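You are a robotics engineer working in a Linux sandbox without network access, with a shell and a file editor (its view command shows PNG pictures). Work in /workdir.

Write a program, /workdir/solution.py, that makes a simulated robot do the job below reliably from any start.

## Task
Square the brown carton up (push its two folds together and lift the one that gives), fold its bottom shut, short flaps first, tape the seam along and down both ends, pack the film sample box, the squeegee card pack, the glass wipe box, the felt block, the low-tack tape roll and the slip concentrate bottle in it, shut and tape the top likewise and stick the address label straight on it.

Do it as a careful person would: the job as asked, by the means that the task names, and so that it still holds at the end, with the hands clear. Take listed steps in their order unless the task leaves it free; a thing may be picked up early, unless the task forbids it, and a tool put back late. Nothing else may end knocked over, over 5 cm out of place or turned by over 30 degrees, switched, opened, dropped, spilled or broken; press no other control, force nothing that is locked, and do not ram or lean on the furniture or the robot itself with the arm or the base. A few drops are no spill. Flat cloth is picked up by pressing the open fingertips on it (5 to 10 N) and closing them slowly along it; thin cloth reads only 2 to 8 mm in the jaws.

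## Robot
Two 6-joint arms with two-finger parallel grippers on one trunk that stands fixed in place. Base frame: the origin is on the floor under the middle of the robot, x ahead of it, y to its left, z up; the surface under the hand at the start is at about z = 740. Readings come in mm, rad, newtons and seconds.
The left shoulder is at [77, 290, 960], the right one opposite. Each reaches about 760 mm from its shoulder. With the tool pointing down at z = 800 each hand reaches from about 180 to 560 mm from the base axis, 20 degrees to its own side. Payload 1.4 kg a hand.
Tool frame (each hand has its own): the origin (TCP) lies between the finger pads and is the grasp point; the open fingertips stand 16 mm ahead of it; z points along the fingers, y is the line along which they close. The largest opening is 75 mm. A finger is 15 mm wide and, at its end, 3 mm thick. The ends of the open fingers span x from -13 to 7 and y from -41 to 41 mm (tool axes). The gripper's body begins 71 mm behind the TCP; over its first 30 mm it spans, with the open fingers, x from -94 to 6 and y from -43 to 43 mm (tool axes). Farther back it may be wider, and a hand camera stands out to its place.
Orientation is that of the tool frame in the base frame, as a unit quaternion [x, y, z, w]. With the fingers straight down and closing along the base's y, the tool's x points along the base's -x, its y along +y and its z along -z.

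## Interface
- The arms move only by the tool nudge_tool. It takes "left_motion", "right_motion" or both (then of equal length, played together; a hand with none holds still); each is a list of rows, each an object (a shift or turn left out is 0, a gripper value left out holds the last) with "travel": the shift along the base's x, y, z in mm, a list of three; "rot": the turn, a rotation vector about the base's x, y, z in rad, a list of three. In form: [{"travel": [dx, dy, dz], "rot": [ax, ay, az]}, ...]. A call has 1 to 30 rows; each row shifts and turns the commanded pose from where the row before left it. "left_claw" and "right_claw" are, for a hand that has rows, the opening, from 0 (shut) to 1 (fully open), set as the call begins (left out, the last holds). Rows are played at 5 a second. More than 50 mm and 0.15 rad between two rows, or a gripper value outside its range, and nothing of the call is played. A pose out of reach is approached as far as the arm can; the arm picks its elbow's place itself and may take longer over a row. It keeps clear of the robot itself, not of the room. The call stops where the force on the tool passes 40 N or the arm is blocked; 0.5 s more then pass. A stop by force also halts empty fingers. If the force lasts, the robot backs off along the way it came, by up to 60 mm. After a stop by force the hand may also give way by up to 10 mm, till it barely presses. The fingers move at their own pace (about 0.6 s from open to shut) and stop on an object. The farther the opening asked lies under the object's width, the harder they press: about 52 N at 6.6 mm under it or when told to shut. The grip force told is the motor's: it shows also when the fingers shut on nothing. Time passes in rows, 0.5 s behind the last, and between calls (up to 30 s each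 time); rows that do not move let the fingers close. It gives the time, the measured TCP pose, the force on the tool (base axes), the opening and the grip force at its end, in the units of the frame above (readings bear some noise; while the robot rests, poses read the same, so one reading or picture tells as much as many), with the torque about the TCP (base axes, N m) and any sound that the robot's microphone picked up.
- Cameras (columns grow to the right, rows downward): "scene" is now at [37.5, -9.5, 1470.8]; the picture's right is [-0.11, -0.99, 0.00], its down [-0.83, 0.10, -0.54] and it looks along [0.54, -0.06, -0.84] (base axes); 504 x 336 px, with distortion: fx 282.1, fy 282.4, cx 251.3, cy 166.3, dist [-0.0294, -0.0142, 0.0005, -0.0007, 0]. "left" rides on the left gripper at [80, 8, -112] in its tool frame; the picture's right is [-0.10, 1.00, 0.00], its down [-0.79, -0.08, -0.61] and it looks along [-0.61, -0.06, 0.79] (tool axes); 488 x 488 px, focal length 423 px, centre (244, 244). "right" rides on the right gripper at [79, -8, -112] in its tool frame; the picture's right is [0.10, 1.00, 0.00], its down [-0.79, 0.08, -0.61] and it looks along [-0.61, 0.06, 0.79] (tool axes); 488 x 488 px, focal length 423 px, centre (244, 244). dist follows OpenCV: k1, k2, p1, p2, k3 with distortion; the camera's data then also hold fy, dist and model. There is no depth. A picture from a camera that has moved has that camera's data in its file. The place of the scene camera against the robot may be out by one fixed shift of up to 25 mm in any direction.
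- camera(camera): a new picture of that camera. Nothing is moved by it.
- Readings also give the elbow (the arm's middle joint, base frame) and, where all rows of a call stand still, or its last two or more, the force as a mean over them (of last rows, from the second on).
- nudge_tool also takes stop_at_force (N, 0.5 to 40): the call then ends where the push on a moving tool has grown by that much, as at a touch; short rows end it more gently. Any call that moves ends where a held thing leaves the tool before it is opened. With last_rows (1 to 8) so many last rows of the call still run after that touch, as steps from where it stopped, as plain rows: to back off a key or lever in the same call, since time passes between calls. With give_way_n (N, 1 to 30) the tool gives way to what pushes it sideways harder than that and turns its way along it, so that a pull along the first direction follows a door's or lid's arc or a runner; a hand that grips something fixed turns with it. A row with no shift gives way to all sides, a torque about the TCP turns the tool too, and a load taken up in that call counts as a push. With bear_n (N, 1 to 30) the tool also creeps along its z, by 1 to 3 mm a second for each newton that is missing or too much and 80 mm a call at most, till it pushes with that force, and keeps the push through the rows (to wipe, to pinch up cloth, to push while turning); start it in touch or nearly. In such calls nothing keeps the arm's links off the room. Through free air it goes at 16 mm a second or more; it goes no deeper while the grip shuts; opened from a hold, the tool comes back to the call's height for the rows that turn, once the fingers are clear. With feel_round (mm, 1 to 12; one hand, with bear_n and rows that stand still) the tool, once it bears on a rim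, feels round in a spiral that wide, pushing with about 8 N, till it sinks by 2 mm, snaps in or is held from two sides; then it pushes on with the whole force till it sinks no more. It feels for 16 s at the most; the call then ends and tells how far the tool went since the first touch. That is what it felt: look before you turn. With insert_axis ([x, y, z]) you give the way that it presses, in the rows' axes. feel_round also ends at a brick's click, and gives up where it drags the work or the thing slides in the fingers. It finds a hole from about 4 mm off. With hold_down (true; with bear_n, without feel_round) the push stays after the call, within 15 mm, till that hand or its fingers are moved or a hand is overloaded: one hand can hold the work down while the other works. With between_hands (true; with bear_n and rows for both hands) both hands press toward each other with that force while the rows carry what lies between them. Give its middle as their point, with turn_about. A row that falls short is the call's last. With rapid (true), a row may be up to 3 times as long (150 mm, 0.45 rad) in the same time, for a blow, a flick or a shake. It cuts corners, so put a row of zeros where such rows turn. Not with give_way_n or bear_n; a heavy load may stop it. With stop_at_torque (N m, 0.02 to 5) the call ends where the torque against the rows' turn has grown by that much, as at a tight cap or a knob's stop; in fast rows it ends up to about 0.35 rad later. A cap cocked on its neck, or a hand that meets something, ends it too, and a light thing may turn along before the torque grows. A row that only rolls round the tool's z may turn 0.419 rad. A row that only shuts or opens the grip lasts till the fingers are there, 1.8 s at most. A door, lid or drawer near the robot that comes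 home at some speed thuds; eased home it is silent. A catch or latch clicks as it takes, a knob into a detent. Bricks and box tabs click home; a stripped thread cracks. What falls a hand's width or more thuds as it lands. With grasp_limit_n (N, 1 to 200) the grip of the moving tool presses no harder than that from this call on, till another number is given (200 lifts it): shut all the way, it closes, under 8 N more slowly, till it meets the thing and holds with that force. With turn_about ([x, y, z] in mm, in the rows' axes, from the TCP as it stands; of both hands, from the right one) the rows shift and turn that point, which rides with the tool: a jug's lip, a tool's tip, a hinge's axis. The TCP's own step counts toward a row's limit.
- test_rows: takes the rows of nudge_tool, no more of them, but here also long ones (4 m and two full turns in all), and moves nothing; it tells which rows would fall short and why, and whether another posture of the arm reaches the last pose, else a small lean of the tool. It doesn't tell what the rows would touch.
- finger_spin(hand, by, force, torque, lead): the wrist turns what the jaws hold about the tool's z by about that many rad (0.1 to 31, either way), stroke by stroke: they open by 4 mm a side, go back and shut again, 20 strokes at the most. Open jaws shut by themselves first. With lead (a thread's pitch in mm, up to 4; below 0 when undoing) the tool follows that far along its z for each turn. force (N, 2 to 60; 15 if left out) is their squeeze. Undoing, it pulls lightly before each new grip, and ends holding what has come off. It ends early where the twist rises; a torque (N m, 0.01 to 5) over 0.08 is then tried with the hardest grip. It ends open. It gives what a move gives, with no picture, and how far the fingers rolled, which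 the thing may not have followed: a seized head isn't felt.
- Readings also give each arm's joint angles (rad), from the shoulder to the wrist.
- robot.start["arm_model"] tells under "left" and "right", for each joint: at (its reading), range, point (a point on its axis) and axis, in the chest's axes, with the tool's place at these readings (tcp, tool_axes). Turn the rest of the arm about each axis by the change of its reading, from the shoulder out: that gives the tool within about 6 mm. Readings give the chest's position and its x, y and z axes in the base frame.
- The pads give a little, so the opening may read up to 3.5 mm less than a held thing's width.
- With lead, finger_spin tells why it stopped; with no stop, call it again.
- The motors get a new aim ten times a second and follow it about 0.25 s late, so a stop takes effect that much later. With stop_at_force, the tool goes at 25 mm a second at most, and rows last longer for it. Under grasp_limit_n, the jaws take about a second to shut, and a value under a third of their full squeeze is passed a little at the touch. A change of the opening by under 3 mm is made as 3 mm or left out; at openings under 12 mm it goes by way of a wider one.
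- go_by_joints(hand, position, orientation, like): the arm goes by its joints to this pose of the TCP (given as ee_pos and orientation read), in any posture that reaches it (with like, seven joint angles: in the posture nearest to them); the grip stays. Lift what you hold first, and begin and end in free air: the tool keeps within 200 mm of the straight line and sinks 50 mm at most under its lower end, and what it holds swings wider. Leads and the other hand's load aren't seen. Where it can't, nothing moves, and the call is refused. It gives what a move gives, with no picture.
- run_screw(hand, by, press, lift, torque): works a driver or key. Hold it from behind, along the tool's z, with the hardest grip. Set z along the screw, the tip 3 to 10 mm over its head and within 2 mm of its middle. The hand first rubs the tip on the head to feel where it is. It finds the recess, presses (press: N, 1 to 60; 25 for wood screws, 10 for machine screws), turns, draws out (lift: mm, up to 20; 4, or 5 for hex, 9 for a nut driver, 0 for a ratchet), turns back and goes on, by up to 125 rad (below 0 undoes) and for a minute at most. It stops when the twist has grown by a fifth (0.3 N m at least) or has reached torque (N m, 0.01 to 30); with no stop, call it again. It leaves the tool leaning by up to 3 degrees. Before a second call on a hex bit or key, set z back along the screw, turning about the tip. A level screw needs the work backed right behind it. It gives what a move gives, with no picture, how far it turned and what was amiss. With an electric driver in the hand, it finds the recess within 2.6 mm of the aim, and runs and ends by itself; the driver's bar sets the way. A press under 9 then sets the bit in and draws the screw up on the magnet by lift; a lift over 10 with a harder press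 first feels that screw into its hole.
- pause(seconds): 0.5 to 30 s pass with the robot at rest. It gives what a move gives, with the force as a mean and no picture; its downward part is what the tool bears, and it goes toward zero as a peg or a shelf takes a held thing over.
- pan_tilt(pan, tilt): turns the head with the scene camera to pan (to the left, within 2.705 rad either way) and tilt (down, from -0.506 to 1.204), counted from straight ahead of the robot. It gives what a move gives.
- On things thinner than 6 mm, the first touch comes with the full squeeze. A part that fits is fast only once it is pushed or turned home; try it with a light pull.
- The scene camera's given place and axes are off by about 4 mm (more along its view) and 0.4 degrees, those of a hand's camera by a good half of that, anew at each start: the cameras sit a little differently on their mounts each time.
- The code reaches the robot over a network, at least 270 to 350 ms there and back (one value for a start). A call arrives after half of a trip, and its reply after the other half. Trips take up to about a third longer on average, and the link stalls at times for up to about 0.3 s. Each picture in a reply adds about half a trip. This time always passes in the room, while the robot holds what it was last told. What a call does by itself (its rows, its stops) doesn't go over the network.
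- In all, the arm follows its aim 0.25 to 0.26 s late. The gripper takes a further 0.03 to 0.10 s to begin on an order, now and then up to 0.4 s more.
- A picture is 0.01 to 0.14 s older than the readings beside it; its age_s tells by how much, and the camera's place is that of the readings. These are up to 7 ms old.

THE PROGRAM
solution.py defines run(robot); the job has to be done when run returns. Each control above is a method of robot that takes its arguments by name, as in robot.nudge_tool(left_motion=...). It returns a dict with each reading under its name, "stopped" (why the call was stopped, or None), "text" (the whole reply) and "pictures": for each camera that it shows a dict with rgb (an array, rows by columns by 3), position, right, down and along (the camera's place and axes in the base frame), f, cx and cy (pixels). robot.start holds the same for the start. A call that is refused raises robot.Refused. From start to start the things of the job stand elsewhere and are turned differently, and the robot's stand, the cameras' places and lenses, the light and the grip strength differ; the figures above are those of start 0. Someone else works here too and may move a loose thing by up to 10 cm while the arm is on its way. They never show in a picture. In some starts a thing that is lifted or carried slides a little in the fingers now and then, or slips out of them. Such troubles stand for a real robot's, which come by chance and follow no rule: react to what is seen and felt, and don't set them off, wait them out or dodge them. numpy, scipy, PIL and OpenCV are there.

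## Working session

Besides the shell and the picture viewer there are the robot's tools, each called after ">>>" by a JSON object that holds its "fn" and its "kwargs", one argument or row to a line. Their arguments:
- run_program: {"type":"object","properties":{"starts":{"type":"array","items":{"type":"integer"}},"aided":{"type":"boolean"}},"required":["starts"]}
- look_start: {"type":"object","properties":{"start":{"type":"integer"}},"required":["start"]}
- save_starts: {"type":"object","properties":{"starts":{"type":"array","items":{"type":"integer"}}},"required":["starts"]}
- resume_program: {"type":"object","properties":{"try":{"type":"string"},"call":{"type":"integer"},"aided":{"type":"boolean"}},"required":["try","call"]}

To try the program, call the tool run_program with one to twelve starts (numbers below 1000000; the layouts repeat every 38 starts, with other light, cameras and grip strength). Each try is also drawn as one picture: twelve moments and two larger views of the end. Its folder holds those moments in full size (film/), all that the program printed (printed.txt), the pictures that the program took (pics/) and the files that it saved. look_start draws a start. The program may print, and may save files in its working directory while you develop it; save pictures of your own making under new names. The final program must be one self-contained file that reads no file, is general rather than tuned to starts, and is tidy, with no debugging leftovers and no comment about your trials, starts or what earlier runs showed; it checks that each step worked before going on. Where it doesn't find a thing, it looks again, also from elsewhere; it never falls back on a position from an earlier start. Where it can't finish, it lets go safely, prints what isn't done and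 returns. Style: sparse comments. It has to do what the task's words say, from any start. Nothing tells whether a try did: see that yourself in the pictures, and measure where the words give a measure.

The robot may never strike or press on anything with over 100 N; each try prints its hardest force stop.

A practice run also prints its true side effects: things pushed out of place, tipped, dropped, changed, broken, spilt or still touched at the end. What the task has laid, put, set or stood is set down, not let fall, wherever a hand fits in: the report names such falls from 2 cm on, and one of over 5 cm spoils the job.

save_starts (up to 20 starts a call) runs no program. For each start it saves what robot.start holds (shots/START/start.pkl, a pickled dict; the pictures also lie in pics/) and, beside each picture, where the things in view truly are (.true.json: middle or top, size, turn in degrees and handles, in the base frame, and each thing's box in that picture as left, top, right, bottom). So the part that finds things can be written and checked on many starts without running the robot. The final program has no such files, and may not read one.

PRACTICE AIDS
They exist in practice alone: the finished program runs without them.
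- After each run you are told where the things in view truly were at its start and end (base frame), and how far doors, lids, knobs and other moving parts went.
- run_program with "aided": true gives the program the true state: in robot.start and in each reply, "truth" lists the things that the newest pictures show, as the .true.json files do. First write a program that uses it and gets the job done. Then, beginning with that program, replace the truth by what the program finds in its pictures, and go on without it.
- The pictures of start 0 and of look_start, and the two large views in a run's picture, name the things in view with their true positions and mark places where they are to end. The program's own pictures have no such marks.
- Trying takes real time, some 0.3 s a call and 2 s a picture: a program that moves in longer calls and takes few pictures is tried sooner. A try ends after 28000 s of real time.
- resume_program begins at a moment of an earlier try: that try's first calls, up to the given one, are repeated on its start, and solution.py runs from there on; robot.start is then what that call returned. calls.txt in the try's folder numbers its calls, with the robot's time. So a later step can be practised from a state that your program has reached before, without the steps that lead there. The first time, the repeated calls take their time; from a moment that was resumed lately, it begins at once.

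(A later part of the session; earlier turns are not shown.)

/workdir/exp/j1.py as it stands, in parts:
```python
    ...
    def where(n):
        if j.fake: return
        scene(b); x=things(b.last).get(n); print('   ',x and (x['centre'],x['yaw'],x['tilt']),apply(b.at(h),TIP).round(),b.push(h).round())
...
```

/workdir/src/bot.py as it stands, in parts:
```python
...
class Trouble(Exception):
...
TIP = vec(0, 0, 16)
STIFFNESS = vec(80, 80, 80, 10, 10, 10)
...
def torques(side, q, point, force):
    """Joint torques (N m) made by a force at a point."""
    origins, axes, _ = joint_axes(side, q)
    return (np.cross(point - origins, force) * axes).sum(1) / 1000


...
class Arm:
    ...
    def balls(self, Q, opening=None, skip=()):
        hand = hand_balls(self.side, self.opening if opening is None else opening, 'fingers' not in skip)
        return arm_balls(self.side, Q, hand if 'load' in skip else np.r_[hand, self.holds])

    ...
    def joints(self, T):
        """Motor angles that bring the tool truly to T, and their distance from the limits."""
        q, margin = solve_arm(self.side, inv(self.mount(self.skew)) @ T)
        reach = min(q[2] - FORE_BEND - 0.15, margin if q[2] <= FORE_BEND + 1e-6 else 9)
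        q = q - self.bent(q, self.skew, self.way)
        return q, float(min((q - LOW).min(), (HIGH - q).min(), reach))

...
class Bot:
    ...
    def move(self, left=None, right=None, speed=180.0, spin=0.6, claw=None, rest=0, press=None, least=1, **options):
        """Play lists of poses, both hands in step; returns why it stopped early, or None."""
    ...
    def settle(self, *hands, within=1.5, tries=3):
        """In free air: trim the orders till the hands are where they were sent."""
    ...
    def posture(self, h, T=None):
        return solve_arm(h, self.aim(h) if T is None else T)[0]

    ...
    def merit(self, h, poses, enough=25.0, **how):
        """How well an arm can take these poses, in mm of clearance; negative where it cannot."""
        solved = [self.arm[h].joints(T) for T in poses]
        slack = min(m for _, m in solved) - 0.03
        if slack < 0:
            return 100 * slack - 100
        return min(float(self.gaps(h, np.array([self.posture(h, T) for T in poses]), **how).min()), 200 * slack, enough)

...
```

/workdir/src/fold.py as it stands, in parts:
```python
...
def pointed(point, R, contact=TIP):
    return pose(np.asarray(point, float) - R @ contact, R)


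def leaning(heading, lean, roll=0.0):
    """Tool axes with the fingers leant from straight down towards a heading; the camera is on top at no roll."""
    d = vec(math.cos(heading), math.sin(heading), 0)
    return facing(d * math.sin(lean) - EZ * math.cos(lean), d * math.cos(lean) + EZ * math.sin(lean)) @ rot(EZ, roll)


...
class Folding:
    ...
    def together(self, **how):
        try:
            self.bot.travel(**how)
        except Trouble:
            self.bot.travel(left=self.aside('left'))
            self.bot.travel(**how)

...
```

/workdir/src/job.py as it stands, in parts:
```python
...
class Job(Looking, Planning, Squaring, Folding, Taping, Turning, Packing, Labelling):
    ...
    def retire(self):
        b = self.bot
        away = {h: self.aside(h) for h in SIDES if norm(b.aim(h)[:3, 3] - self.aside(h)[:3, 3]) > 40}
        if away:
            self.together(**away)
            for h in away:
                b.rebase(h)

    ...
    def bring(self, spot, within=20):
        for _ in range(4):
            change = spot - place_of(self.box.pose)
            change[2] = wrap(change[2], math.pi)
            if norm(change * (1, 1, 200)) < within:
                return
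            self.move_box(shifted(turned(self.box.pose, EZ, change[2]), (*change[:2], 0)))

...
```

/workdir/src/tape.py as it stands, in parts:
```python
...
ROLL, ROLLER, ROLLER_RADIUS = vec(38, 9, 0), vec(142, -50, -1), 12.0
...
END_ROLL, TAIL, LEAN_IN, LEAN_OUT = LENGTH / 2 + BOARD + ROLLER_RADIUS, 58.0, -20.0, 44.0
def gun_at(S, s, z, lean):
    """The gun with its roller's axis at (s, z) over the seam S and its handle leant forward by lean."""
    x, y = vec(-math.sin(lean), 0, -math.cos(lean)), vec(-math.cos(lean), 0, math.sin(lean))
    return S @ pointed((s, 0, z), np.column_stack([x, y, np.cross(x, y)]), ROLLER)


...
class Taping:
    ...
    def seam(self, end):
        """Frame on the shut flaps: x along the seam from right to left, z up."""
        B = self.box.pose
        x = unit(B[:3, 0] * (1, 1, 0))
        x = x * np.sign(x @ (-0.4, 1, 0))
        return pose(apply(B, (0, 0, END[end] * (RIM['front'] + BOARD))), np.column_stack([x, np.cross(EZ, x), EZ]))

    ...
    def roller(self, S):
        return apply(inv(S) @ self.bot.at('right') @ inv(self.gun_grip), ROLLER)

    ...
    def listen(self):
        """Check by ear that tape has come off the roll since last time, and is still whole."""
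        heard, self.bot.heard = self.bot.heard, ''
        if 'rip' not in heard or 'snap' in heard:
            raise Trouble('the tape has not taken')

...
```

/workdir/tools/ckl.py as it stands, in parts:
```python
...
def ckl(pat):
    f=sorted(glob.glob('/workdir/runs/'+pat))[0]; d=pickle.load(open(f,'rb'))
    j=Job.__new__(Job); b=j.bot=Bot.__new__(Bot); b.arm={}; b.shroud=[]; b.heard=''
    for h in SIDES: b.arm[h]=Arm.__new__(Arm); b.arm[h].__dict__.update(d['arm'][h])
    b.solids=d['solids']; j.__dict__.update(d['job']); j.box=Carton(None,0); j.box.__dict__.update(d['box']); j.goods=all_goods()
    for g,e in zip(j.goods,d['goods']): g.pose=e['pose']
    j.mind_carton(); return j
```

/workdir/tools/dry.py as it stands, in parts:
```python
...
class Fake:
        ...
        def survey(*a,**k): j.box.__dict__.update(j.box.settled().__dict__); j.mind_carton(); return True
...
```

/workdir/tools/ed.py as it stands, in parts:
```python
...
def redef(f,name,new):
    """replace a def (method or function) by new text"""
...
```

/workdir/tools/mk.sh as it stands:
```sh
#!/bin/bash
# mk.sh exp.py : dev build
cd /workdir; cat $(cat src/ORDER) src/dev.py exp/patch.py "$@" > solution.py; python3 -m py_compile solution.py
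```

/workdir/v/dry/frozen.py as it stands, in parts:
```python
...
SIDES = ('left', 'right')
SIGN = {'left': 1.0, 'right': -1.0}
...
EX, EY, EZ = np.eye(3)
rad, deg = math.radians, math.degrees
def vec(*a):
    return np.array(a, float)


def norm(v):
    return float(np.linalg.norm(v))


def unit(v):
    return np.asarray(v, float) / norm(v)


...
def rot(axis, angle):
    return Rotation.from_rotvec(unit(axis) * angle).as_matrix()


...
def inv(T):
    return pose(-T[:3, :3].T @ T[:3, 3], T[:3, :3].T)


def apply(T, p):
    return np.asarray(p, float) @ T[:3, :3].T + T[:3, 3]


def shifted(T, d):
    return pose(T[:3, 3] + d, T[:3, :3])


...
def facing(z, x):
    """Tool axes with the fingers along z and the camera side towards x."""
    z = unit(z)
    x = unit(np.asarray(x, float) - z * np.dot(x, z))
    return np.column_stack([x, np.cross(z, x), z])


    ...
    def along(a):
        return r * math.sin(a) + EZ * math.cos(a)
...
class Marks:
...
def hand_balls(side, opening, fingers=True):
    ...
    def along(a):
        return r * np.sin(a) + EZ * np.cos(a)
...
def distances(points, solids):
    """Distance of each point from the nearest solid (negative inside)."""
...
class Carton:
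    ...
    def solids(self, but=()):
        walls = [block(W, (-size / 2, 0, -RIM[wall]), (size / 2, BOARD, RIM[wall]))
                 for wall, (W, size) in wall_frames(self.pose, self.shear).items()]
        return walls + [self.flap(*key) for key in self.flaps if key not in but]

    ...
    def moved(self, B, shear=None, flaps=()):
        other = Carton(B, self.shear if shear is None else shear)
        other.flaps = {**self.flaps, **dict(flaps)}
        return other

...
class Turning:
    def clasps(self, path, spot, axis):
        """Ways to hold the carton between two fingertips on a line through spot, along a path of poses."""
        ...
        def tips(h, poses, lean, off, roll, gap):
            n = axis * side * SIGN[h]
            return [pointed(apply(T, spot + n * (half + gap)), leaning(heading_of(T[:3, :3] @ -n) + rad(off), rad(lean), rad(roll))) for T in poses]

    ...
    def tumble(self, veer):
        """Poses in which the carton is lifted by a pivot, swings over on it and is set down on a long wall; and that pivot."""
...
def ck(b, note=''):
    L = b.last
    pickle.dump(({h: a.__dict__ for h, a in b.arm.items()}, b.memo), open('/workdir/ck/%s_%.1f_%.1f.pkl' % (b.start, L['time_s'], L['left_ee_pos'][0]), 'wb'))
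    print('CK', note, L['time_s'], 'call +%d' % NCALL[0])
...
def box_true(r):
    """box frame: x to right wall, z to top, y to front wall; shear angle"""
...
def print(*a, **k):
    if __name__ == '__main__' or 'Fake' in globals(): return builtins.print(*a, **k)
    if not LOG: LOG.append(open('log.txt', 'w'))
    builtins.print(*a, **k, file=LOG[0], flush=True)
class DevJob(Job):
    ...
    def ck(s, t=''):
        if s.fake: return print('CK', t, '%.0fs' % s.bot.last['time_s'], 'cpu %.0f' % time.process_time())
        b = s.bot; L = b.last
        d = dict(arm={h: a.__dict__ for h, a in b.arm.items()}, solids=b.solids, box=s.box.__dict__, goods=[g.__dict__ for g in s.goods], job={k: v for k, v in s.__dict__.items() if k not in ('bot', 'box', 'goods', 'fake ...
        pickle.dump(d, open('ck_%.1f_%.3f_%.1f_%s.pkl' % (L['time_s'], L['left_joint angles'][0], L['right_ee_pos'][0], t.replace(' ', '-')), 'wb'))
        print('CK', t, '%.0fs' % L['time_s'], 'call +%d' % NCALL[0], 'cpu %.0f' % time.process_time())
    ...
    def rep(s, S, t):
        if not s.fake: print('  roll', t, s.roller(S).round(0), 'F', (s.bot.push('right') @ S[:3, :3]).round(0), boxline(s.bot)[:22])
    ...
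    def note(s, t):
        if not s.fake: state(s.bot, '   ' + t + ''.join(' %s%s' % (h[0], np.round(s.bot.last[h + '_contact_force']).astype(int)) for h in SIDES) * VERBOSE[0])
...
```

```bash
cd /workdir && cat tools/ckl.py && cat src/room.py | sed -n 1,75p && cat > /tmp/t1.py <<'E'
import sys; sys.path.insert(0,'/workdir/tools')
from ckl import *
j=ckl('071_start38/ck_68*held*'); b=j.bot
S=j.seam('bottom')
for hs,lean in ((55,40),(80,40),(80,50),(90,45)):
  T=S @ pointed((hs,0,0), leaning(math.pi, rad(lean), math.pi))
  print('hold',hs,lean,b.arm['left'].joints(T)[1], b.arm['left'].joints(shifted(T,80*EZ))[1])
  for s,l in ((-45,-8),(-18,-4),(8,0)):
    G=gun_at(S,s,12,rad(l))@j.gun_grip
    c,r=b.arm['right'].balls(b.posture('right',G),22); c2,r2=b.arm['left'].balls(b.posture('left',T),26)
    D=np.linalg.norm(c[0][:,None]-c2[0][None],axis=2)-r[:,None]-r2[None]
    i,k=np.unravel_index(D.argmin(),D.shape)
    print('  ',s,round(D.min()),i,k,apply(inv(S),c[0][i]).round(),r[i],apply(inv(S),c2[0][k]).round(),r2[k], b.posture('right',G).round(2))
E
python3 /tmp/t1.py
```

```text
"""ckl(file): a Job restored from a checkpoint, without robot"""
exec(open('/workdir/tools/lib.py').read())
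import glob
def ckl(pat):
    f=sorted(glob.glob('/workdir/runs/'+pat))[0]; d=pickle.load(open(f,'rb'))
    j=Job.__new__(Job); b=j.bot=Bot.__new__(Bot); b.arm={}; b.shroud=[]; b.heard=''
    for h in SIDES: b.arm[h]=Arm.__new__(Arm); b.arm[h].__dict__.update(d['arm'][h])
    b.solids=d['solids']; j.__dict__.update(d['job']); j.box=Carton(None,0); j.box.__dict__.update(d['box']); j.goods=all_goods()
    for g,e in zip(j.goods,d['goods']): g.pose=e['pose']
    j.mind_carton(); return j


# ---------------------------------------------------------------- keeping clear

BODY = [(pose((-30, 0, 700)), vec(200, 410, 170)), (pose((0, 0, 1200)), vec(45, 45, 400))] + [(pose((70, y, 940)), vec(58, 58, 80)) for y in (300, -300)]
REACH = vec(450, 450, 350, 220, 190, 110)


def block(T, low, high):
    """A solid box given by two corners in the frame T."""
    low, high = np.asarray(low, float), np.asarray(high, float)
    return T @ pose((low + high) / 2), abs(high - low) / 2


def beads(solids, size):
    """Balls that fill the solids: rows of x, y, z, radius."""
    out = []
    for T, half in solids:
        n = np.maximum(1, np.round(2 * half / size)).astype(int)
        cells = np.stack(np.meshgrid(*[(2 * np.arange(k) + 1) / k - 1 for k in n]), -1).reshape(-1, 3) * half
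        out += [np.c_[apply(T, cells), np.full(len(cells), 0.8 * norm(half / n))]]
    return np.concatenate(out)


def hand_balls(side, opening, fingers=True):
    w, c = opening / 2, 8 * SIGN[side]
    balls = [(-44, 0, -135, 32), (-44, 0, -105, 33), (5, c, -122, 11), (30, c, -120, 11), (55, c, -118, 11), (86, c, -118, 19)]
    for s in (-1, 1):
        balls += [(x, 24 * s, -72, 25) for x in (-72, -44, -16)] + [(x, s * (w + 12), -52, 17) for x in (-72, -40, -8)]
        balls += [(-8, s * (w + 6), -27, 15), (-32, s * (w + 4), -31, 11), (-6, s * (w + 1), -6, 10), (0, s * w, 10, 6)] * fingers
    return np.array(balls, float)


def arm_balls(side, Q, tool):
    """Centres and radii of the balls that stand for an arm, for many postures at once."""
    s = SIGN[side]
    q = np.atleast_2d(Q).T[..., None]
    r = np.cos(q[0]) * EX - s * np.sin(q[0]) * EY
    t = s * np.sin(q[0]) * EX + np.cos(q[0]) * EY

    def along(a):
        return r * np.sin(a) + EZ * np.cos(a)
    shoulder = vec(60, s * 300, 960) + 20 * r
    elbow = shoulder + UPPER * along(q[1])
    knee = elbow + 60 * along(q[1] + q[2] - math.pi / 2)
    wrist = elbow + FORE * along(q[1] + q[2] - FORE_BEND)
    a, yaw, roll = q[1] + q[2] + q[3], s * (q[4] - math.pi / 2), -s * q[5]
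    link, back = along(a), along(a - math.pi / 2)
    palm = wrist + WRIST * link
    across, z = t * np.cos(yaw) - link * np.sin(yaw), link * np.cos(yaw) + t * np.sin(yaw)
    axes = np.stack([across * np.sin(roll) - back * np.cos(roll), across * np.cos(roll) + back * np.sin(roll), z], 1)
    links = [(shoulder + (elbow - shoulder) * k, 42) for k in (0.5, 0.75)] + [(elbow, 48), (knee, 42)]
    links += [(knee + (wrist - knee) * k, 33) for k in (0.2, 0.4, 0.6, 0.8, 1)]
    links += [((wrist + palm) / 2, 33), (palm, 35), (palm + 45 * back, 32), (palm + 72 * back, 33)]
    centres = np.concatenate([np.stack([p for p, _ in links], 1), palm[:, None] + (tool[:, :3] + TOOL) @ axes], 1)
    return centres, np.r_[[k for _, k in links], tool[:, 3]]


def distances(points, solids):
    """Distance of each point from the nearest solid (negative inside)."""
    best = np.full(points.shape[:-1], 1e3)
    for T, half in solids:
        d = abs((points - T[:3, 3]) @ T[:3, :3]) - half
        best = np.minimum(best, np.sqrt((np.maximum(d, 0) ** 2).sum(-1)) + np.minimum(d.max(-1), 0))
    return best


def ball_gaps(first, second):
    (a, ra), (b, rb) = first, second
    d = (a * a).sum(-1)[:, :, None] + (b * b).sum(-1)[:, None] - 2 * a @ b.transpose(0, 2, 1)
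    return (np.sqrt(np.maximum(d, 0)) - ra[:, None] - rb).min((1, 2))


def line(a, b, step=18.0):
    return np.linspace(a, b, 2 + int(norm((b - a) * REACH) / step))
```

```bash
cd /workdir && python3 /tmp/t1.py
```

```text
(no output)
```

```bash
cd /workdir && cat log.txt; rm log.txt; echo "print=builtins.print" >> tools/ckl.py
```

```text
hold 55 40 1.0661951188038308 0.7573307222698065
   -45 80 55 22 [-63.  13.  67.] 15.0 [44. 25. 98.] 17.0 [ 0.   0.1  2.  -0.5  0.8  0.1]
   -18 50 55 22 [-32.  13.  68.] 15.0 [44. 25. 98.] 17.0 [ 0.1 -0.1  2.1 -0.5  0.8  0.1]
   8 24 55 22 [-2. 13. 69.] 15.0 [44. 25. 98.] 17.0 [ 0.2 -0.2  2.2 -0.5  0.9  0. ]
hold 80 40 1.1003994914141997 0.7909040680823897
   -45 104 55 22 [-63.  13.  67.] 15.0 [69. 25. 98.] 17.0 [ 0.   0.1  2.  -0.5  0.8  0.1]
   -18 74 54 32 [-32. -13.  68.] 15.0 [ 69. -25.  98.] 17.0 [ 0.1 -0.1  2.1 -0.5  0.8  0.1]
   8 45 54 32 [ -2. -13.  69.] 15.0 [ 69. -25.  98.] 17.0 [ 0.2 -0.2  2.2 -0.5  0.9  0. ]
hold 80 50 1.0470022187063304 1.0933264755012277
   -45 111 50 38 [-47. -13.  14.] 15.0 [ 85. -13.   4.] 6.0 [ 0.   0.1  2.  -0.5  0.8  0.1]
   -18 84 51 28 [-20.  13.  14.] 15.0 [85. 13.  4.] 6.0 [ 0.1 -0.1  2.1 -0.5  0.8  0.1]
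   8 58 50 38 [  6. -13.  14.] 15.0 [ 85. -13.   4.] 6.0 [ 0.2 -0.2  2.2 -0.5  0.9  0. ]
hold 90 45 1.1169728204949063 0.9492475380376035
   -45 121 50 38 [-47. -13.  14.] 15.0 [ 94. -13.   4.] 6.0 [ 0.   0.1  2.  -0.5  0.8  0.1]
   -18 92 55 22 [-32.  13.  68.] 15.0 [87. 25. 99.] 17.0 [ 0.1 -0.1  2.1 -0.5  0.8  0.1]
   8 63 55 22 [-2. 13. 69.] 15.0 [87. 25. 99.] 17.0 [ 0.2 -0.2  2.2 -0.5  0.9  0. ]
```

```bash
cd /workdir && tools/e <<'E'
sub('tape',"BOARD + ROLLER_RADIUS, 58.0, -20.0, 44.0","BOARD + ROLLER_RADIUS, 51.0, -20.0, 44.0")
redef('tape','roll_to','''
def roll_to(self, S, s, z, lean, force, speed=35.0, pull=0.0):
    """Run the roller to a place, bearing on the carton with a force given in the seam's axes and pulling tape along."""
    b = self.bot
    goal, push = gun_at(S, s, z, rad(lean)) @ self.gun_grip, S[:3, :3] @ (force + pull * EX)
    stop = b.move(right=goal, press={'right': push}, speed=speed, spin=0.35, least=3)
    miss = self.roller(S) - (s, 0, z)
    free = np.asarray(force) == 0
    print('  miss', miss.round()) #DEV
    if stop or (abs(miss) > np.where(free, 28, 17)).any():
        raise Trouble('the roller has left its track')
    if abs(miss[free]).max() > 3:
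        b.move(right=shifted(goal, -S[:3, :3] @ np.clip(miss * free, -12, 12)), speed=30)
    self.rep(S, (s, z)) #DEV
''')
sub('tape',"""        b.heard = ''
        self.roll_to(S, -END_ROLL, -TAIL, LEAN_IN, (0, 0, 0), speed=20)
        self.roll_to(S, -END_ROLL, -TAIL, LEAN_IN, (5.5, 0, 0))
        self.roll_to(S, -END_ROLL, -25, LEAN_IN, (5.5, 0, 0))
""","""        self.roll_to(S, -END_ROLL, -TAIL, LEAN_IN, (0, 0, 0), speed=20)
        self.roll_to(S, -END_ROLL, -TAIL, LEAN_IN, (5.5, 0, 0))
        self.roll_to(S, -END_ROLL, -30, LEAN_IN, (5.5, 0, 0), speed=25)
        b.heard = ''
""")
sub('tape',"""(0, 0, -6), speed=20)
        self.roll_to(S, -45, 12, -8, (0, 0, -7))
        self.roll_to(S, 8, 12, 0, (0, 0, -9))""","""(0, 0, -6), speed=20)
        self.roll_to(S, -45, 12, -8, (0, 0, -7), pull=1.0)
        self.roll_to(S, 8, 12, 0, (0, 0, -9), pull=1.0)""")
sub('tape',"self.roll_to(S, 60, 12, 18, (0, 0, -7))","self.roll_to(S, 60, 12, 18, (0, 0, -7), pull=1.0)")
sub('tape',"""        self.roll_to(S, END_ROLL, -TAIL, LEAN_OUT, (-5.5, 0, 0), speed=25)
        self.listen()
        self.ck('down') #DEV
        for lean in (36, 29, 22, 15):
            self.roll_to(S, END_ROLL + 0.4 * (LEAN_OUT - lean), -TAIL, lean, (-3, 0, 0))
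            if 'snap' in b.heard:
                break
""","""        self.roll_to(S, END_ROLL, -33, LEAN_OUT, (-5.5, 0, 0), speed=25)
        self.listen()
        self.roll_to(S, END_ROLL, -TAIL, LEAN_OUT, (-5.5, 0, 0), speed=25)
        b.heard = ''
        self.ck('down') #DEV
        for lean in (36, 29, 22, 15):
            self.roll_to(S, END_ROLL + 0.4 * (LEAN_OUT - lean), -TAIL, lean, (-3, 0, 0))
            if 'snap' in b.heard:
                break
""")
E
awk '/CK fold and tape the bottom/,0' runs/071_start47/log.txt | cut -c1-170 | head -70
```

```text
CK fold and tape the bottom 605s call +289 cpu 59
   choose lay the carton down [18.3]
survey v55 613s 0.94 1.00 82 at 438,-98,866 y-40 sh90 | err [ 2 -2  0] r[0 0 1] sh1
   clasped 622s box 440,-95,866 yaw-41 sh89 Bb90 Fb90 Lb90 | l e-1,1,3 F-7,7,0 r e3,0,0 F9,-6,-2 
   tips 625s box 454,-97,892 yaw-47 z-0.24,-0.06,-0.97 sh89 Bb90 Fb90 Lb89 | l e4,-2,16 F-8,9,3 r e1,-5,-13 F9,-7,-3 
   tips 627s box 467,-95,906 yaw-56 z-0.46,-0.09,-0.88 sh89 Bb90 Fb90 Lb89 | l e13,-1,27 F-6,9,3 r e-2,-5,-17 F7,-8,-3 
survey v56 631s 0.11 0.34 -43 at 599,-18,818 y-67 sh90 | err [ -49 -108    8] r[ 29 -86   0] sh1
survey v56 631s 0.06 0.31 -59 at 541,-33,866 y-27 sh90 | err [-107 -123   55] r[ 117 -136   -7] sh1
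survey v56 631s 0.10 0.33 -38 at 548,-30,870 y-69 sh90 | err [ -99 -121   59] r[  59 -168   -6] sh1
survey v57 637s 0.60 0.98 28 at 712,85,818 y-88 sh90
survey v57 637s 0.69 0.97 44 at 662,83,866 y-88 sh90
survey v57 637s 0.71 0.96 48 at 659,82,870 y-88 sh90
   choose lay the carton down [14.4]
survey v58 644s 0.65 0.97 38 at 662,83,866 y-88 sh90 | err [16 -7 58] r[   9 -175   -8] sh1
   clasped 653s box 637,66,805 yaw-84 z-0.04,-0.10,0.99 sh89 Rt47 | l e-13,-23,-7 F2,6,-1 r e-4,18,16 F0,-7,-1 
   tips 656s box 631,36,804 yaw-85 z0.01,-0.11,0.99 sh89 Rt27 | l e-28,-56,10 F0,2,2 r e-21,52,15 F-1,0,-2 
survey v59 660s 0.78 0.98 22 at 685,0,818 y-87 sh90 | err [58 -3 16] r[  2 -90  -6] sh1 Rt0/23
survey v59 660s 0.84 0.97 53 at 637,-5,866 y-88 sh90 | err [10 -7 64] r[-10 179   9] sh1 Rt0/23
survey v59 660s 0.82 0.97 53 at 636,-5,866 y-88 sh90 | err [ 9 -7 64] r[  10 -179   -9] sh1 Rt0/23
   choose lay the carton down [25.6]
survey v60 666s 0.69 0.93 46 at 638,-4,866 y-88 sh90 | err [10 -6 64] r[-10 179   8] sh1 Rt0/22
   clasped 675s box 629,-4,801 yaw-84 z0.01,-0.09,1.00 sh89 Rt40 | l e-4,-9,1 F2,9,-1 r e-4,7,-4 F2,-8,-2 
   tips 677s box 616,-20,820 yaw-94 z-0.02,-0.28,0.96 sh89 Rt54 | l e-21,-30,4 F1,5,0 r e-17,33,2 F0,-2,-2 
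survey v61 681s 0.50 0.99 12 at 684,-85,818 y-109 sh90 | err [ 81 -23 -21] r[-36 -86 -42] sh1 Rt0/23
survey v61 681s 0.54 0.98 10 at 637,-69,866 y-109 sh90 | err [34 -7 27] r[ 22 166  45] sh1 Rt0/23
survey v61 681s 0.55 0.98 11 at 637,-70,866 y-109 sh90 | err [34 -8 27] r[ 23 167  45] sh1 Rt0/23
survey v62 686s 0.69 0.94 29 at 653,-13,818 y-85 sh90
survey v62 686s 0.66 0.92 49 at 604,-19,866 y-86 sh90
survey v62 686s 0.66 0.91 48 at 603,-19,866 y-86 sh90
   choose lay the carton down [26.4]
survey v63 694s 0.68 0.92 48 at 604,-19,866 y-86 sh90 | err [ 1  0 74] r[  11 -180    0] sh1 Rt0/20
   clasped 703s box 599,-33,794 yaw-81 sh89 Lt7 Rt51 | l e-16,-25,4 F1,4,0 r e-7,21,13 F2,-4,-1 
   tips 705s box 603,-33,816 yaw-86 z0.03,-0.23,0.97 sh89 Lt3 Rt47 | l e-23,-36,12 F1,3,2 r e-8,28,6 F1,-2,-1 
survey v64 709s 0.76 0.95 36 at 657,-33,818 y-84 sh90 | err [51  6 26] r[  8 -90   0] sh1 Rt0/28
survey v64 709s 0.75 0.92 54 at 607,-38,866 y-84 sh90 | err [ 1  1 74] r[-16 179   0] sh1 Rt0/28
survey v64 709s 0.75 0.92 54 at 607,-38,866 y-84 sh90 | err [ 1  1 74] r[  15 -179    0] sh1 Rt0/28
   choose lay the carton down [26.4]
survey v65 717s 0.72 0.92 53 at 607,-38,866 y-84 sh90 | err [ 1  1 74] r[-15 179   0] sh1 Rt0/28
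   clasped 726s box 606,-44,794 yaw-83 sh89 Lt10 Rt48 | l e-8,-16,2 F1,7,0 r e-5,14,2 F2,-5,0 
   tips 728s box 602,-52,816 yaw-90 z0.05,-0.21,0.98 sh89 Lt5 Rt46 | l e-18,-30,8 F1,4,2 r e-14,22,-2 F2,-4,2 
survey v66 732s 0.81 0.95 37 at 658,-52,818 y-85 sh90 | err [51  6 26] r[  5 -90   1] sh1 Rt0/28
survey v66 732s 0.80 0.93 58 at 609,-56,866 y-85 sh90 | err [ 2  2 74] r[-11 179   0] sh1 Rt0/28
survey v66 732s 0.81 0.93 59 at 608,-56,866 y-85 sh90 | err [ 1  2 74] r[  11 -179    0] sh1 Rt0/28
   choose lay the carton down [26.4]
survey v67 737s 0.76 0.93 54 at 608,-56,866 y-85 sh90 | err [ 2  2 74] r[-11 179   0] sh1 Rt0/28
   clasped 745s box 606,-63,795 yaw-85 sh89 Lt10 Rt50 | l e-11,-17,5 F0,7,1 r e-7,18,3 F2,-5,0 
   tips 748s box 604,-73,816 yaw-91 z0.01,-0.24,0.97 sh89 Lt3 Rt48 | l e-23,-35,10 F1,3,1 r e-14,26,1 F0,-4,0 
survey v68 752s 0.77 0.96 38 at 659,-76,818 y-87 sh90 | err [52  2 26] r[  3 -90   1] sh1 Rt0/28
survey v68 752s 0.74 0.94 52 at 610,-78,866 y-87 sh90 | err [ 2  0 74] r[ -5 180   0] sh1 Rt0/28
survey v68 752s 0.75 0.93 51 at 609,-78,866 y-87 sh90 | err [ 2  0 74] r[   5 -180    0] sh1 Rt0/28
   choose lay the carton down [26.4]
survey v69 756s 0.70 0.94 48 at 610,-78,866 y-87 sh90 | err [ 2  0 74] r[ -5 180   0] sh1 Rt0/28
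   clasped 765s box 605,-87,793 yaw-85 sh89 Lt9 Rt50 | l e-15,-18,1 F1,7,1 r e-7,15,4 F2,-5,0 
   tips 767s box 604,-94,816 yaw-92 z0.01,-0.22,0.97 sh89 Lt4 Rt46 | l e-24,-33,10 F0,4,1 r e-12,23,0 F0,-4,0 
survey v70 771s 0.78 0.95 41 at 659,-99,818 y-89 sh90 | err [52  1 26] r[  0 -90   1] sh1 Rt0/27
survey v70 771s 0.79 0.93 67 at 609,-99,866 y-88 sh90 | err [ 2  1 74] r[ -1 180   0] sh1 Rt0/27
survey v70 771s 0.80 0.93 54 at 608,-100,866 y-89 sh90 | err [ 1  1 74] r[   0 -180    0] sh1 Rt0/27
   choose lay the carton down [25.6]
survey v71 779s 0.77 0.93 52 at 609,-99,866 y-89 sh90 | err [ 2  1 74] r[  0 180   0] sh1 Rt0/27
   clasped 788s box 606,-107,793 yaw-87 sh89 Lt8 Rt50 | l e-13,-14,0 F0,7,-1 r e-6,16,3 F1,-6,0 
   tips 790s box 598,-120,808 yaw-93 z0.06,-0.11,0.99 sh89 Lt4 Rt46 | l e-26,-27,-5 F0,5,-1 r e-11,25,3 F0,-4,1 
survey v72 794s 0.78 0.96 37 at 658,-120,818 y-91 sh90 | err [52  0 26] r[ -3 -90   1] sh1 Rt0/28
survey v72 794s 0.74 0.94 53 at 608,-119,866 y-91 sh90 | err [ 2  2 74] r[  6 180   0] sh1 Rt0/28
survey v72 794s 0.73 0.94 53 at 608,-119,866 y-91 sh90 | err [ 2  1 74] r[  -6 -180    0] sh1 Rt0/28
turn it over: could not stand the carton up
CK trouble 794s call +390 cpu 92
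survey v74 805s 0.73 0.94 52 at 608,-119,866 y-91 sh90
   poster [755.02, 121.67, 0.0, 0.51, 420.48, 304.41]
   stock v74 glass 1.71 [501 369] err [-5. -0.] 4
   stock v74 low-t 1.72 [323 373] err [-4. -2.] 0
```

```bash
cd /workdir && sed -n 1,110p src/fold.py
```

```text
# ---------------------------------------------------------------- folding

RIDGES = np.array([(-44, 12, -46), (-44, -12, -46), (4, 17, -46), (4, -17, -46)], float)


def pointed(point, R, contact=TIP):
    return pose(np.asarray(point, float) - R @ contact, R)


def leaning(heading, lean, roll=0.0):
    """Tool axes with the fingers leant from straight down towards a heading; the camera is on top at no roll."""
    d = vec(math.cos(heading), math.sin(heading), 0)
    return facing(d * math.sin(lean) - EZ * math.cos(lean), d * math.cos(lean) + EZ * math.sin(lean)) @ rot(EZ, roll)


def sole_path(C, heading, roll, angles):
    """Poses that bear down on a flap's free edge with a flank of the shut fingers; heading 0 is tips inward."""
    toes = math.copysign(1, math.cos(heading))
    R = leaning(heading - math.pi / 2, rad(55), roll)
    ridges = RIDGES @ R.T
    rise = np.arctan2(ridges[:, 2], toes * ridges[:, 1])
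    ridge = unit(RIDGES[np.argmin(rise)])
    reach = abs(math.cos(rise.min())) / max(abs((R @ ridge)[1]), 0.5)
    for angle in angles:
        slope = rad(np.interp(angle, (0, 15, 35), (16, 10, 0)))
        want = -toes * slope + rad(np.interp(angle, (65, 95), (0, 13 * (toes > 0))))
        contact = TIP + ridge * 26 * reach + vec(5 * np.sign(ridge[0]), 3 * np.sign(ridge[1]), -2)
        T = pointed(rot(EX, rad(angle)) @ (0, BOARD, FLAP), rot(EX, toes * (want - rise.min())) @ R, contact)
        yield C @ T, contact, C[:3, :3] @ (0, -math.tan(slope), -1)


class Folding:
    def choose(self, options, what, least=0.0):
        """The best of (score, ...) options; one that was tried before yields to others that are nearly as good."""
        def name(option):
            return (what, *[a for a in option[1:] if isinstance(a, (int, str))])
        options = list(options)
        best = max((o for o in options if o[0] >= least - 5 * min(self.attempt, 3)), key=lambda o: o[0] - 4 * self.tried[name(o)], default=None)
        if best is None:
            print('   best', max([o[0] for o in options], default=None)) #DEV
            raise Trouble('found no way to ' + what)
        self.tried[name(best)] += 1
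        print('   choose', what, [round(float(a), 1) if isinstance(a, float) else a for a in best if isinstance(a, (int, float, str))]) #DEV
        return best[1:]

    def aside(self, h):
        return pose((210, SIGN[h] * 470, 1010), facing((0.25, 0, -1), -EX))

    def alone(self, h, T, **how):
        """Bring one hand to T with the other out of its way."""
        b, o = self.bot, OTHER[h]
        near = b.gaps(h, b.posture(h, T), skip=[*b.solids, 'table'])[0] < 90
        b.travel(**{h: T}, **({o: self.aside(o)} if near else {}), **how)

    def together(self, **how):
        try:
            self.bot.travel(**how)
        except Trouble:
            self.bot.travel(left=self.aside('left'))
            self.bot.travel(**how)

    def pinches(self, end, spot):
        """Ways to pinch the upper flap at one end of the lying carton and to stand it on or near a spot."""
        b, box = self.bot, self.box
        wall = max(LONG, key=lambda w: box.crease(w, end)[2, 3])

        def pinch(tilt, slant, along, side):
            return box.crease(wall, end, -tilt) @ pose((along, BOARD / 2, 55), facing((math.sin(slant), 0, -math.cos(slant)), side * EX))

        def way(start, goal):
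            inward = -(goal @ inv(box.pose) @ box.crease(wall, end))[:3, 1]
            A, B = shifted(start, 45 * EZ), shifted(goal, 30 * EZ + 25 * inward)
            return [shifted(blend(A, B, t), 45 * math.sin(math.pi * t) * EZ) for t in np.linspace(0, 1, 9)] + [shifted(goal, 12 * EZ + 18 * inward)]
        offsets = np.array([(0, 0, 0), (0, 0, -0.14), (-20, 0, 0), (15, -15, -0.14), (-45, -10, 0), (-70, -40, -0.1)])
        goals = [(0.25 * norm(d * (1, 1, 150)), standing(*(spot + d + (0, 0, half)), end)) for d in offsets for half in (0, math.pi)]
        goals = [(cost, goal.pose) for cost, goal in goals if norm(rotvec(goal.pose @ inv(box.pose))) < 2.1 and self.standing_room(goal, 75) > -20]
        for h, tilt, slant, along, side in itertools.product(SIDES, (15, 25), range(-60, 61, 15), (-40, 0, 40), (1, -1)):
            grip, held = pinch(rad(tilt), rad(slant), along, side), inv(box.pose) @ pinch(0, rad(slant), along, side)
            ends = [(cost, goal) for cost, goal in goals if solve_arm(h, goal @ held)[1] > 0]
            if not ends or solve_arm(h, grip)[1] < 0:
                continue
            room = min(b.merit(h, [grip], skip=['carton', 'arm']), b.merit(h, [grip @ pose((0, 0, -55))], opening=60, skip=['arm']))
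            for cost, goal in ends if room > 0 else []:
                path = [T @ held for T in way(grip @ inv(held), goal)]
                score = min(room, b.merit(h, path + [goal @ held @ pose((0, 0, -40))], skip=['carton', 'arm']))
                yield score - 0.1 * (tilt - 15) - 0.03 * abs(along) - cost, h, tilt, slant, along, grip, held, path, goal

    def stand_up(self, end, spot):
        b, box = self.bot, self.box
        h, tilt, _, _, grip, held, path, goal = self.choose(self.pinches(end, spot), 'stand the carton up', -20)
        arm = b.arm[h]
        astride = shifted(grip, -0.9 * tilt * EZ)
        self.alone(h, astride @ pose((0, 0, -55)), claw={h: 60})
        if self.stirred():
            return
        b.settle(h)
        b.move(**{h: astride}, speed=60)
        b.move(**{h: grip}, claw={h: 0}, least=3, rest=3)
        self.note('pinched w%.1f' % b.width(h)) #DEV
        if not 0.5 < b.width(h) < 8:
            b.move(claw={h: 60}, rest=2)
            b.move(**{h: astride @ pose((0, 0, -55))})
            raise Trouble('the flap is not in the fingers')
        arm.grasp(1.0, inv(held)[:3, 3], arm.holds, 60)
        b.move(**{h: path[:-1]}, speed=110, spin=0.45, rest=2)
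        self.note('path') #DEV
        b.move(**{h: [path[-1], shifted(goal, -4 * EZ) @ held]}, speed=35)
        self.note('down') #DEV
```

```bash
cd /workdir && for s in 42 43 45 46; do echo == $s; awk '/CK fold and tape the bottom/,/CK turn it over/' runs/071_start$s/log.txt | grep "tips\|clasped\|pinched\|choose\|path\|down" | sed 's/Bb90//; s/Fb90//; s/Lb[0-9]*//' | cut -c1-150; done; sed -n 110,125p src/fold.py
```

```text
== 42
   choose lay the carton down [19.3]
   clasped 677s box 428,-92,866 yaw-42 sh89    | l e-1,4,-7 F-7,7,-2 r e3,-1,-1 F8,-8,-1 
   tips 679s box 422,-106,866 yaw-47 sh89    | l e-2,3,-7 F-8,8,0 r e-1,-2,-10 F6,-9,-2 
   tips 681s box 428,-106,866 yaw-52 sh89    | l e12,-24,45 F-2,2,-1 r e-32,31,9 F-1,-2,0 
   choose lay the carton down [19.3]
   clasped 700s box 431,-124,866 yaw-45 sh89    | l e0,1,-1 F-7,7,-1 r e4,-3,-1 F7,-8,-1 
   tips 703s box 442,-118,881 yaw-50 z-0.16,-0.10,-0.98 sh89    | l e-2,3,-10 F-7,8,-1 r e-1,-1,-7 F5,-8,-1 
   tips 705s box 452,-118,891 yaw-56 z-0.37,-0.22,-0.90 sh89    | l e-3,3,-8 F-9,12,2 r e-3,-1,-7 F4,-9,-1 
   tips 708s box 478,-113,881 yaw-63 z-0.63,-0.33,-0.71 sh89    | l e6,5,1 F-6,11,0 r e-2,-3,-1 F3,-11,1 
   tips 710s box 513,-100,863 yaw-63 z-0.78,-0.39,-0.50 sh89    | l e24,7,35 F-7,14,3 r e2,-7,-1 F3,-12,1 
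   choose stand the carton up [17.1, 'left', 25, 30, 0]
   pinched w2.7 728s box 472,-111,823 yaw-57 z-0.83,-0.54,0.11 sh89  Ft-15 | l e4,3,7 F0,1,2 r e-1,-4,-3 F0,-2,-3 
   path 733s box 369,32,815 yaw-38 z-0.05,-0.10,0.99 sh89  Ft-6 | l e0,0,-2 F0,0,-1 r e-1,-4,-3 F0,-2,-3 
   down 736s box 379,41,793 yaw-39 sh89  | l e-1,-5,3 F-1,-1,2 r e-1,-4,-3 F0,-2,-3 
== 43
   choose lay the carton down [22.4]
   clasped 675s box 428,-93,866 yaw-40 sh89    | l e-1,3,-4 F-6,5,-3 r e2,0,-1 F9,-6,-1 
   tips 677s box 443,-102,887 yaw-52 z-0.23,-0.12,-0.96 sh89    | l e1,-1,5 F-8,10,2 r e-1,-4,-9 F6,-9,-1 
   tips 680s box 460,-105,898 yaw-65 z-0.49,-0.14,-0.86 sh89    | l e7,0,11 F-7,13,3 r e-2,-3,-13 F6,-9,-2 
   tips 682s box 461,-107,866 yaw-75 z-0.95,-0.24,-0.21 sh89    | l e10,1,11 F-3,11,1 r e-4,-2,-11 F3,-11,-1 
   tips 685s box 479,-103,819 yaw-73 z-0.96,-0.29,-0.00 sh89    | l e3,1,2 F-3,11,0 r e-2,-1,-3 F5,-10,-1 
   choose stand the carton up [21.6, 'left', 25, 15, 0]
   pinched w2.6 706s box 473,-99,824 yaw-71 z-0.94,-0.33,0.12 sh89 Ft-15 | l e4,4,5 F1,1,2 r e-4,2,-1 F0,0,-1 
   path 712s box 364,38,819 yaw-38 z-0.04,-0.09,0.99 sh89 Ft-5 | l e-3,4,-3 F0,0,-1 r e-4,1,-2 F0,-1,-2 
   down 714s box 375,49,796 yaw-38 sh89 Ft-2 | l e-2,0,2 F-1,0,2 r e-4,1,-2 F0,-1,-2 
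== 45
   choose lay the carton down [24.9]
   clasped 781s box 429,-87,866 yaw-45 sh89    | l e-1,6,-7 F-4,5,-4 r e3,1,-2 F9,-7,-1 
   tips 783s box 435,-90,866 yaw-50 sh89    | l e-1,7,-6 F-7,9,-1 r e-1,1,-4 F7,-8,0 
   tips 785s box 439,-98,866 yaw-56 sh89    | l e0,0,0 F0,0,0 r e0,0,0 F0,0,0 stopped in row 6 (left hand): the force on the tool passed its limit at 
   choose lay the carton down [25.3]
   clasped 807s box 443,-104,866 yaw-56 sh89    | l e-1,2,-5 F-5,8,-1 r e0,1,-3 F8,-9,-1 
   tips 809s box 457,-110,888 yaw-63 z-0.24,-0.05,-0.97 sh89    | l e6,-1,8 F-5,10,1 r e-4,-3,-13 F5,-11,-1 
   tips 811s box 466,-111,898 yaw-68 z-0.51,-0.11,-0.85 sh89    | l e9,-3,16 F-6,13,4 r e-3,-2,-15 F4,-11,-1 
   choose lay the carton down [26.1]
   clasped 835s box 364,-145,866 yaw-62 sh89    | l e-2,3,-3 F-5,11,0 r e1,-2,-2 F5,-10,-2 
   tips 837s box 379,-145,883 yaw-67 z-0.26,-0.11,-0.96 sh89    | l e-1,4,-7 F-4,10,-1 r e-1,0,-2 F4,-10,-1 
   tips 839s box 388,-149,888 yaw-73 z-0.55,-0.16,-0.82 sh89    | l e1,4,-7 F-3,10,-1 r e-4,0,-4 F2,-11,-1 
   tips 842s box 375,-141,818 yaw-80 z-0.98,-0.18,-0.00 sh89    | l e10,-25,31 F0,1,0 r e-11,28,14 F0,-2,-1 
   choose stand the carton up [0.6, 'left', 25, 60, 0]
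   pinched w2.5 865s box 367,-146,824 yaw-80 z-0.98,-0.17,0.14 sh89   Ft-14 | l e4,-3,7 F2,-2,1 r e-2,-2,-7 F1,-1,-6 
   path 870s box 383,37,819 yaw-37 z-0.09,-0.09,0.99 sh89   Ft-6 | l e1,1,-1 F2,-1,-1 r e-2,-2,-7 F1,-1,-6 
   down 872s box 390,48,794 yaw-38 sh89   | l e-1,-2,0 F-1,0,1 r e-2,-2,-7 F1,-1,-6 
== 46
   choose lay the carton down [13.4]
   clasped 823s box 433,-91,866 yaw-42 sh90    | l e0,0,0 F-9,8,0 r e5,0,-2 F7,-7,-1 
   tips 826s box 441,-93,891 yaw-46 z-0.25,-0.12,-0.96 sh90    | l e-3,-8,11 F-10,10,2 r e4,-2,-12 F6,-8,-2 
   tips 828s box 450,-92,900 yaw-52 z-0.50,-0.25,-0.83 sh90    | l e0,-6,17 F-9,11,2 r e4,-3,-14 F6,-9,-2 
   choose stand the carton up [21.6, 'left', 25, 15, 0]
   pinched w2.5 846s box 531,-1,824 yaw-64 z-0.89,-0.43,0.14 sh90 Ft-14 | l e4,2,9 F0,0,2 r e0,-4,-1 F0,-1,-2 
   path 851s box 368,28,817 yaw-38 z-0.04,-0.08,1.00 sh90 Ft-5 | l e0,0,-3 F0,0,-1 r e0,-4,-2 F0,-1,-2 
   down 854s box 379,41,795 yaw-39 z-0.01,-0.03,1.00 sh90 Ft-2 | l e-2,-2,4 F-1,0,2 r e0,-3,-2 F0,-1,-2 
        self.note('down') #DEV
        arm.release()
        b.move(claw={h: 30}, rest=2)
        self.note('open') #DEV
        b.move(**{h: [goal @ held @ pose((0, 0, -40)), shifted(goal @ held @ pose((0, 0, -50)), 15 * EZ)]}, speed=70)
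        self.resurvey([box.moved(goal), box.moved(box.pose)])

    def soles(self, wall, end, hands, shifts):
        """Ways to fold a flap inward, each with its score."""
        b, box = self.bot, self.box
        angles = np.linspace(deg(box.flaps[wall, end]), 86, 10)
        rest = {'carton': box.solids(but=[(wall, end)] + [(w, end) for w in RIM if box.flaps[w, end] > rad(30 if wall in LONG else 70)])}
        for h, shift, heading, roll in itertools.product(hands, shifts, (0, 20, -20, 180, 160, 200), range(-90, 91, 30)):
            C = shifted(box.crease(wall, end), shift * self.seam(end)[:3, 0])
            steps = list(sole_path(C, rad(heading), rad(roll), angles))
            sweep = [shifted(steps[0][0], 30 * EZ)] + [T for T, _, _ in steps[::3]]
```

```bash
cd /workdir && ls runs/071_start42 | grep -v "^v\|^ck"; cat > /tmp/t1.py <<'E'
import sys; sys.path.insert(0,'/workdir/tools')
from ckl import *
for s in (42,43,45,46,47):
  j=ckl('071_start%d/ck_*fold-and-tape-the-bottom*'%s); b=j.bot
  for veer in (-15,-30):
    path,pivot=j.tumble(rad(veer)); sc,tips=j.clasps(path,pivot,EX)
    o=[]
    for h in SIDES:
      g=[]
      for T in (path[0],path[4],path[-1]):
        P=tips(h,[T],0)[0]; hb=hand_balls(h,0); hb=hb[hb[:,2]<-20]
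        box=j.box.moved(T); g.append(round((distances(apply(P,hb[:,:3]),box.solids())-hb[:,3]).min()))
      q=b.posture(h,tips(h,[path[2]],0)[0]); p=apply(tips(h,[path[2]],0)[0],TIP)
      J=np.column_stack([torques(h,q,p,e) for e in np.eye(3)]); C=J.T@np.diag(1/STIFFNESS)@J*1000
      o.append((j.clasp_note[h][1],g,np.round(1/np.linalg.eigvalsh(C),2).tolist()))
    print(s,veer,round(sc,1),o)
E
python3 /tmp/t1.py
```

```text
calls.txt
film
film.png
log.txt
pics
printed.txt
solution.py
42 -15 19.3 [((65, 0, -150), [18, 19, 19], [2.27, 0.17, 0.09]), ((35, -40, -30), [10, 13, 11], [0.43, 0.19, 0.17])]
42 -30 19.3 [((65, 0, -150), [18, 19, 19], [2.39, 0.17, 0.08]), ((35, -40, -30), [10, 13, 11], [0.47, 0.18, 0.17])]
43 -15 22.4 [((65, 0, -150), [18, 19, 19], [2.22, 0.17, 0.09]), ((50, -40, 0), [12, 14, 11], [0.51, 0.25, 0.17])]
43 -30 22.4 [((65, 0, -150), [18, 19, 19], [2.35, 0.17, 0.08]), ((50, -40, 0), [12, 14, 11], [0.57, 0.25, 0.17])]
45 -15 24.9 [((65, 0, -150), [18, 19, 19], [2.41, 0.17, 0.09]), ((50, -40, -60), [17, 17, 17], [0.48, 0.24, 0.17])]
45 -30 24.9 [((65, 0, -150), [18, 19, 19], [2.48, 0.17, 0.08]), ((50, -40, -60), [17, 17, 17], [0.53, 0.23, 0.18])]
46 -15 13.4 [((75, 0, -150), [24, 23, 23], [2.31, 0.17, 0.09]), ((35, -40, 0), [6, 10, 6], [0.47, 0.19, 0.17])]
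46 -30 13.4 [((65, 0, -150), [18, 19, 19], [2.41, 0.17, 0.08]), ((35, -40, 0), [6, 10, 6], [0.52, 0.18, 0.16])]
47 -15 18.3 [((75, 0, -150), [24, 24, 24], [2.22, 0.17, 0.09]), ((35, -40, -30), [9, 12, 10], [0.41, 0.2, 0.16])]
47 -30 18.3 [((75, 0, -150), [24, 24, 24], [2.33, 0.17, 0.09]), ((35, -40, -30), [9, 12, 10], [0.44, 0.19, 0.17])]
```

```bash
cd /workdir && cat > exp/fr.py <<'E'
def run(robot):
    j=DevJob(robot); b=j.bot
    j.bring(vec(420,0,rad(90)),10)
    for name,lean,roll,w in (('x closed',55,0,0),('y closed',55,90,0),('x open',55,0,40),('-x closed',55,180,0),('diag',55,30,0),('x closed 75',75,0,0),('x 35',35,180,0)):
        j.retire(); j.survey()
        B=j.box.pose; ahead=B[:3,1]*np.sign(B[0,1]); ax=B[:3,0]*np.sign(B[1,0])
        def tips(gap,up):
            o={}
            for h in SIDES:
                n=ax*SIGN[h]; d=unit(-n*math.sin(rad(lean))-EZ*math.cos(rad(lean))+0.25*ahead)
                x=unit(-n-d*(d@-n)); R=facing(d,x if x[2]>0 else -x)@rot(EZ,rad(roll*SIGN[h]))
                o[h]=pointed(B[:3,3]-45*ahead+n*(113.5+gap)+up*EZ,R)
            return o
        m=[b.merit(h,[T],skip=['arm','fingers'],opening=w) for h,T in tips(2,0).items()]
        print(name,m)
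        if min(m)<0 or j.fake: continue
        j.together(**tips(30,0),claw={'left':w,'right':w})
        b.move(**tips(12,0),speed=60); b.settle(*SIDES); b.move(**tips(2,0),speed=25)
        sq=lambda f:{h:-f*ax*SIGN[h] for h in SIDES}
        b.move(press=sq(8),least=8); j.note('clasp')
        b.move(**tips(2,22),speed=20); j.note('lift')
        for f in (6,4,3,2,1,0):
            b.move(press=sq(f),least=3,rest=3); j.note('f%d'%f)
            if box_true(b.last)[0] is not None and box_true(b.last)[0][2,3]<868: break
        b.move(**tips(2,0),press=sq(0),speed=20)
        b.move(**tips(30,0),speed=50)
E
tools/mk.sh exp/fr.py && python3 tools/dry.py runs/071_start42/ck_*fold-and-tape-the-bottom* | tail -12 | cut -c1-150
```

```text
== runs/071_start42/ck_660.1_-0.857_209.9_fold-and-tape-the-bottom.pkl
   choose move the carton [18.7]
x closed [25.0, 25.0]
y closed [25.0, 25.0]
x open [25.0, 25.0]
-x closed [18.818831254716947, 20.658056157165994]
diag [25.0, 25.0]
x closed 75 [25.0, 25.0]
x 35 [4.17778591904036, 5.329903176308989]
dry: 10 calls, 23 s sim, 3.4 s cpu
```

>>> {"fn": "resume_program", "kwargs": {
  "try": "071_start42",
  "call": 300,
  "aided": true
}}

```text
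start 42: the program ran to its end; ended at 885 s after 110 calls; force stops 0; side effects: none; picture: runs/072_start42/film.png
truly, at the start (base frame, mm): film sample box middle [682.0, 218.0, 758.0], turned 11.0 degrees; brown carton inside top [446.0, -83.0, 818.0], turned -112.0 degrees; squeegee card pack middle [639.0, 43.0, 749.0], turned -116.0 degrees; glass wipe box middle [459.0, 336.0, 754.0], turned 40.0 degrees; felt block middle [412.0, 164.0, 752.0], turned 161.0 degrees; low-tack tape roll middle [530.0, 143.0, 749.0], turned 161.0 degrees; slip concentrate bottle middle [583.0, 304.0, 775.0], turned 172.0 degrees; address label middle [630.0, -385.0, 815.0], turned -90.0 degrees; brown carton back bottom flap middle [349.0, -206.0, 751.0], turned to 0.0 degrees (shut 90.0, open 0.0); brown carton front bottom flap middle [405.0, -67.0, 742.0], turned to 0.0 degrees (shut 90.0, open 0.0); brown carton left bottom flap middle [422.0, -35.0, 748.0], turned to 0.0 degrees (shut 90.0, open 0.0); brown carton back wall middle [431.0, -239.0, 751.0], turned to 178.0 degrees (shut 90.0, open 0.0); brown carton left wall middle [501.0, -67.0, 748.0], turned to 2.0 degrees (shut 90.0, open 0.0); brown carton back top flap middle [514.0, -272.0, 751.0], turned to 0.0 degrees (shut 90.0, open 0.0); brown carton front top flap middle [570.0, -133.0, 742.0], turned to 0.0 degrees (shut 90.0, open 0.0); brown carton left top flap middle [579.0, -99.0, 748.0], turned to 0.0 degrees (shut 90.0, open 0.0)
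truly, at the end (base frame, mm): brown carton middle [317.0, -20.0, 866.0], turned -86.0 degrees; film sample box middle [682.0, 218.0, 758.0], turned 11.0 degrees; brown carton inside top [393.0, -14.0, 911.0], turned -86.0 degrees; glass wipe box middle [459.0, 336.0, 754.0], turned 40.0 degrees; felt block middle [356.0, 256.0, 752.0], turned 172.0 degrees; low-tack tape roll middle [529.0, 149.0, 749.0], turned 153.0 degrees; slip concentrate bottle middle [583.0, 304.0, 775.0], turned 172.0 degrees; address label middle [630.0, -385.0, 815.0], turned -90.0 degrees; brown carton left wall middle [385.0, 97.0, 866.0], turned to 88.8 degrees (shut 90.0, open 0.0); brown carton right wall middle [402.0, -126.0, 866.0], turned to 88.8 degrees (shut 90.0, open 0.0); brown carton right bottom flap middle [400.0, -89.0, 910.0], turned to 95.2 degrees (shut 90.0, open 0.0); brown carton left bottom flap middle [387.0, 58.0, 913.0], turned to 89.7 degrees (shut 90.0, open 0.0); brown carton right top flap middle [402.0, -127.0, 782.0], turned to -0.0 degrees (shut 90.0, open 0.0); brown carton front bottom flap middle [355.0, -17.0, 917.0], turned to 89.9 degrees (shut 90.0, open 0.0); brown carton back bottom flap middle [432.0, -13.0, 917.0], turned to 89.5 degrees (shut 90.0, open 0.0); brown carton front top flap middle [316.0, -20.0, 778.0], turned to -1.4 degrees (shut 90.0, open 0.0)
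truly, parts that move: brown carton back bottom flap turns from 90 (shut) to 0 (open) degrees: 0 at the start, -13.8 to 90.3 on the way, 89.5 at the end; brown carton front bottom flap turns from 90 (shut) to 0 (open) degrees: 0 at the start, -0.2 to 90.9 on the way, 89.9 at the end; brown carton left bottom flap turns from 90 (shut) to 0 (open) degrees: 0 at the start, -0.8 to 105.6 on the way, 89.7 at the end; brown carton back wall turns from 90 (shut) to 0 (open) degrees: 178 at the start, 45 to 178 on the way, 91.2 at the end; brown carton left wall turns from 90 (shut) to 0 (open) degrees: 2 at the start, 2 to 135 on the way, 88.8 at the end; brown carton back top flap turns from 90 (shut) to 0 (open) degrees: 0 at the start, 0 to 4.5 on the way, 1.3 at the end; brown carton front top flap turns from 90 (shut) to 0 (open) degrees: 0 at the start, -2.9 to 3.5 on the way, -1.4 at the end; brown carton left top flap turns from 90 (shut) to 0 (open) degrees: 0 at the start, 0 to 0 on the way, 0 at the end
```

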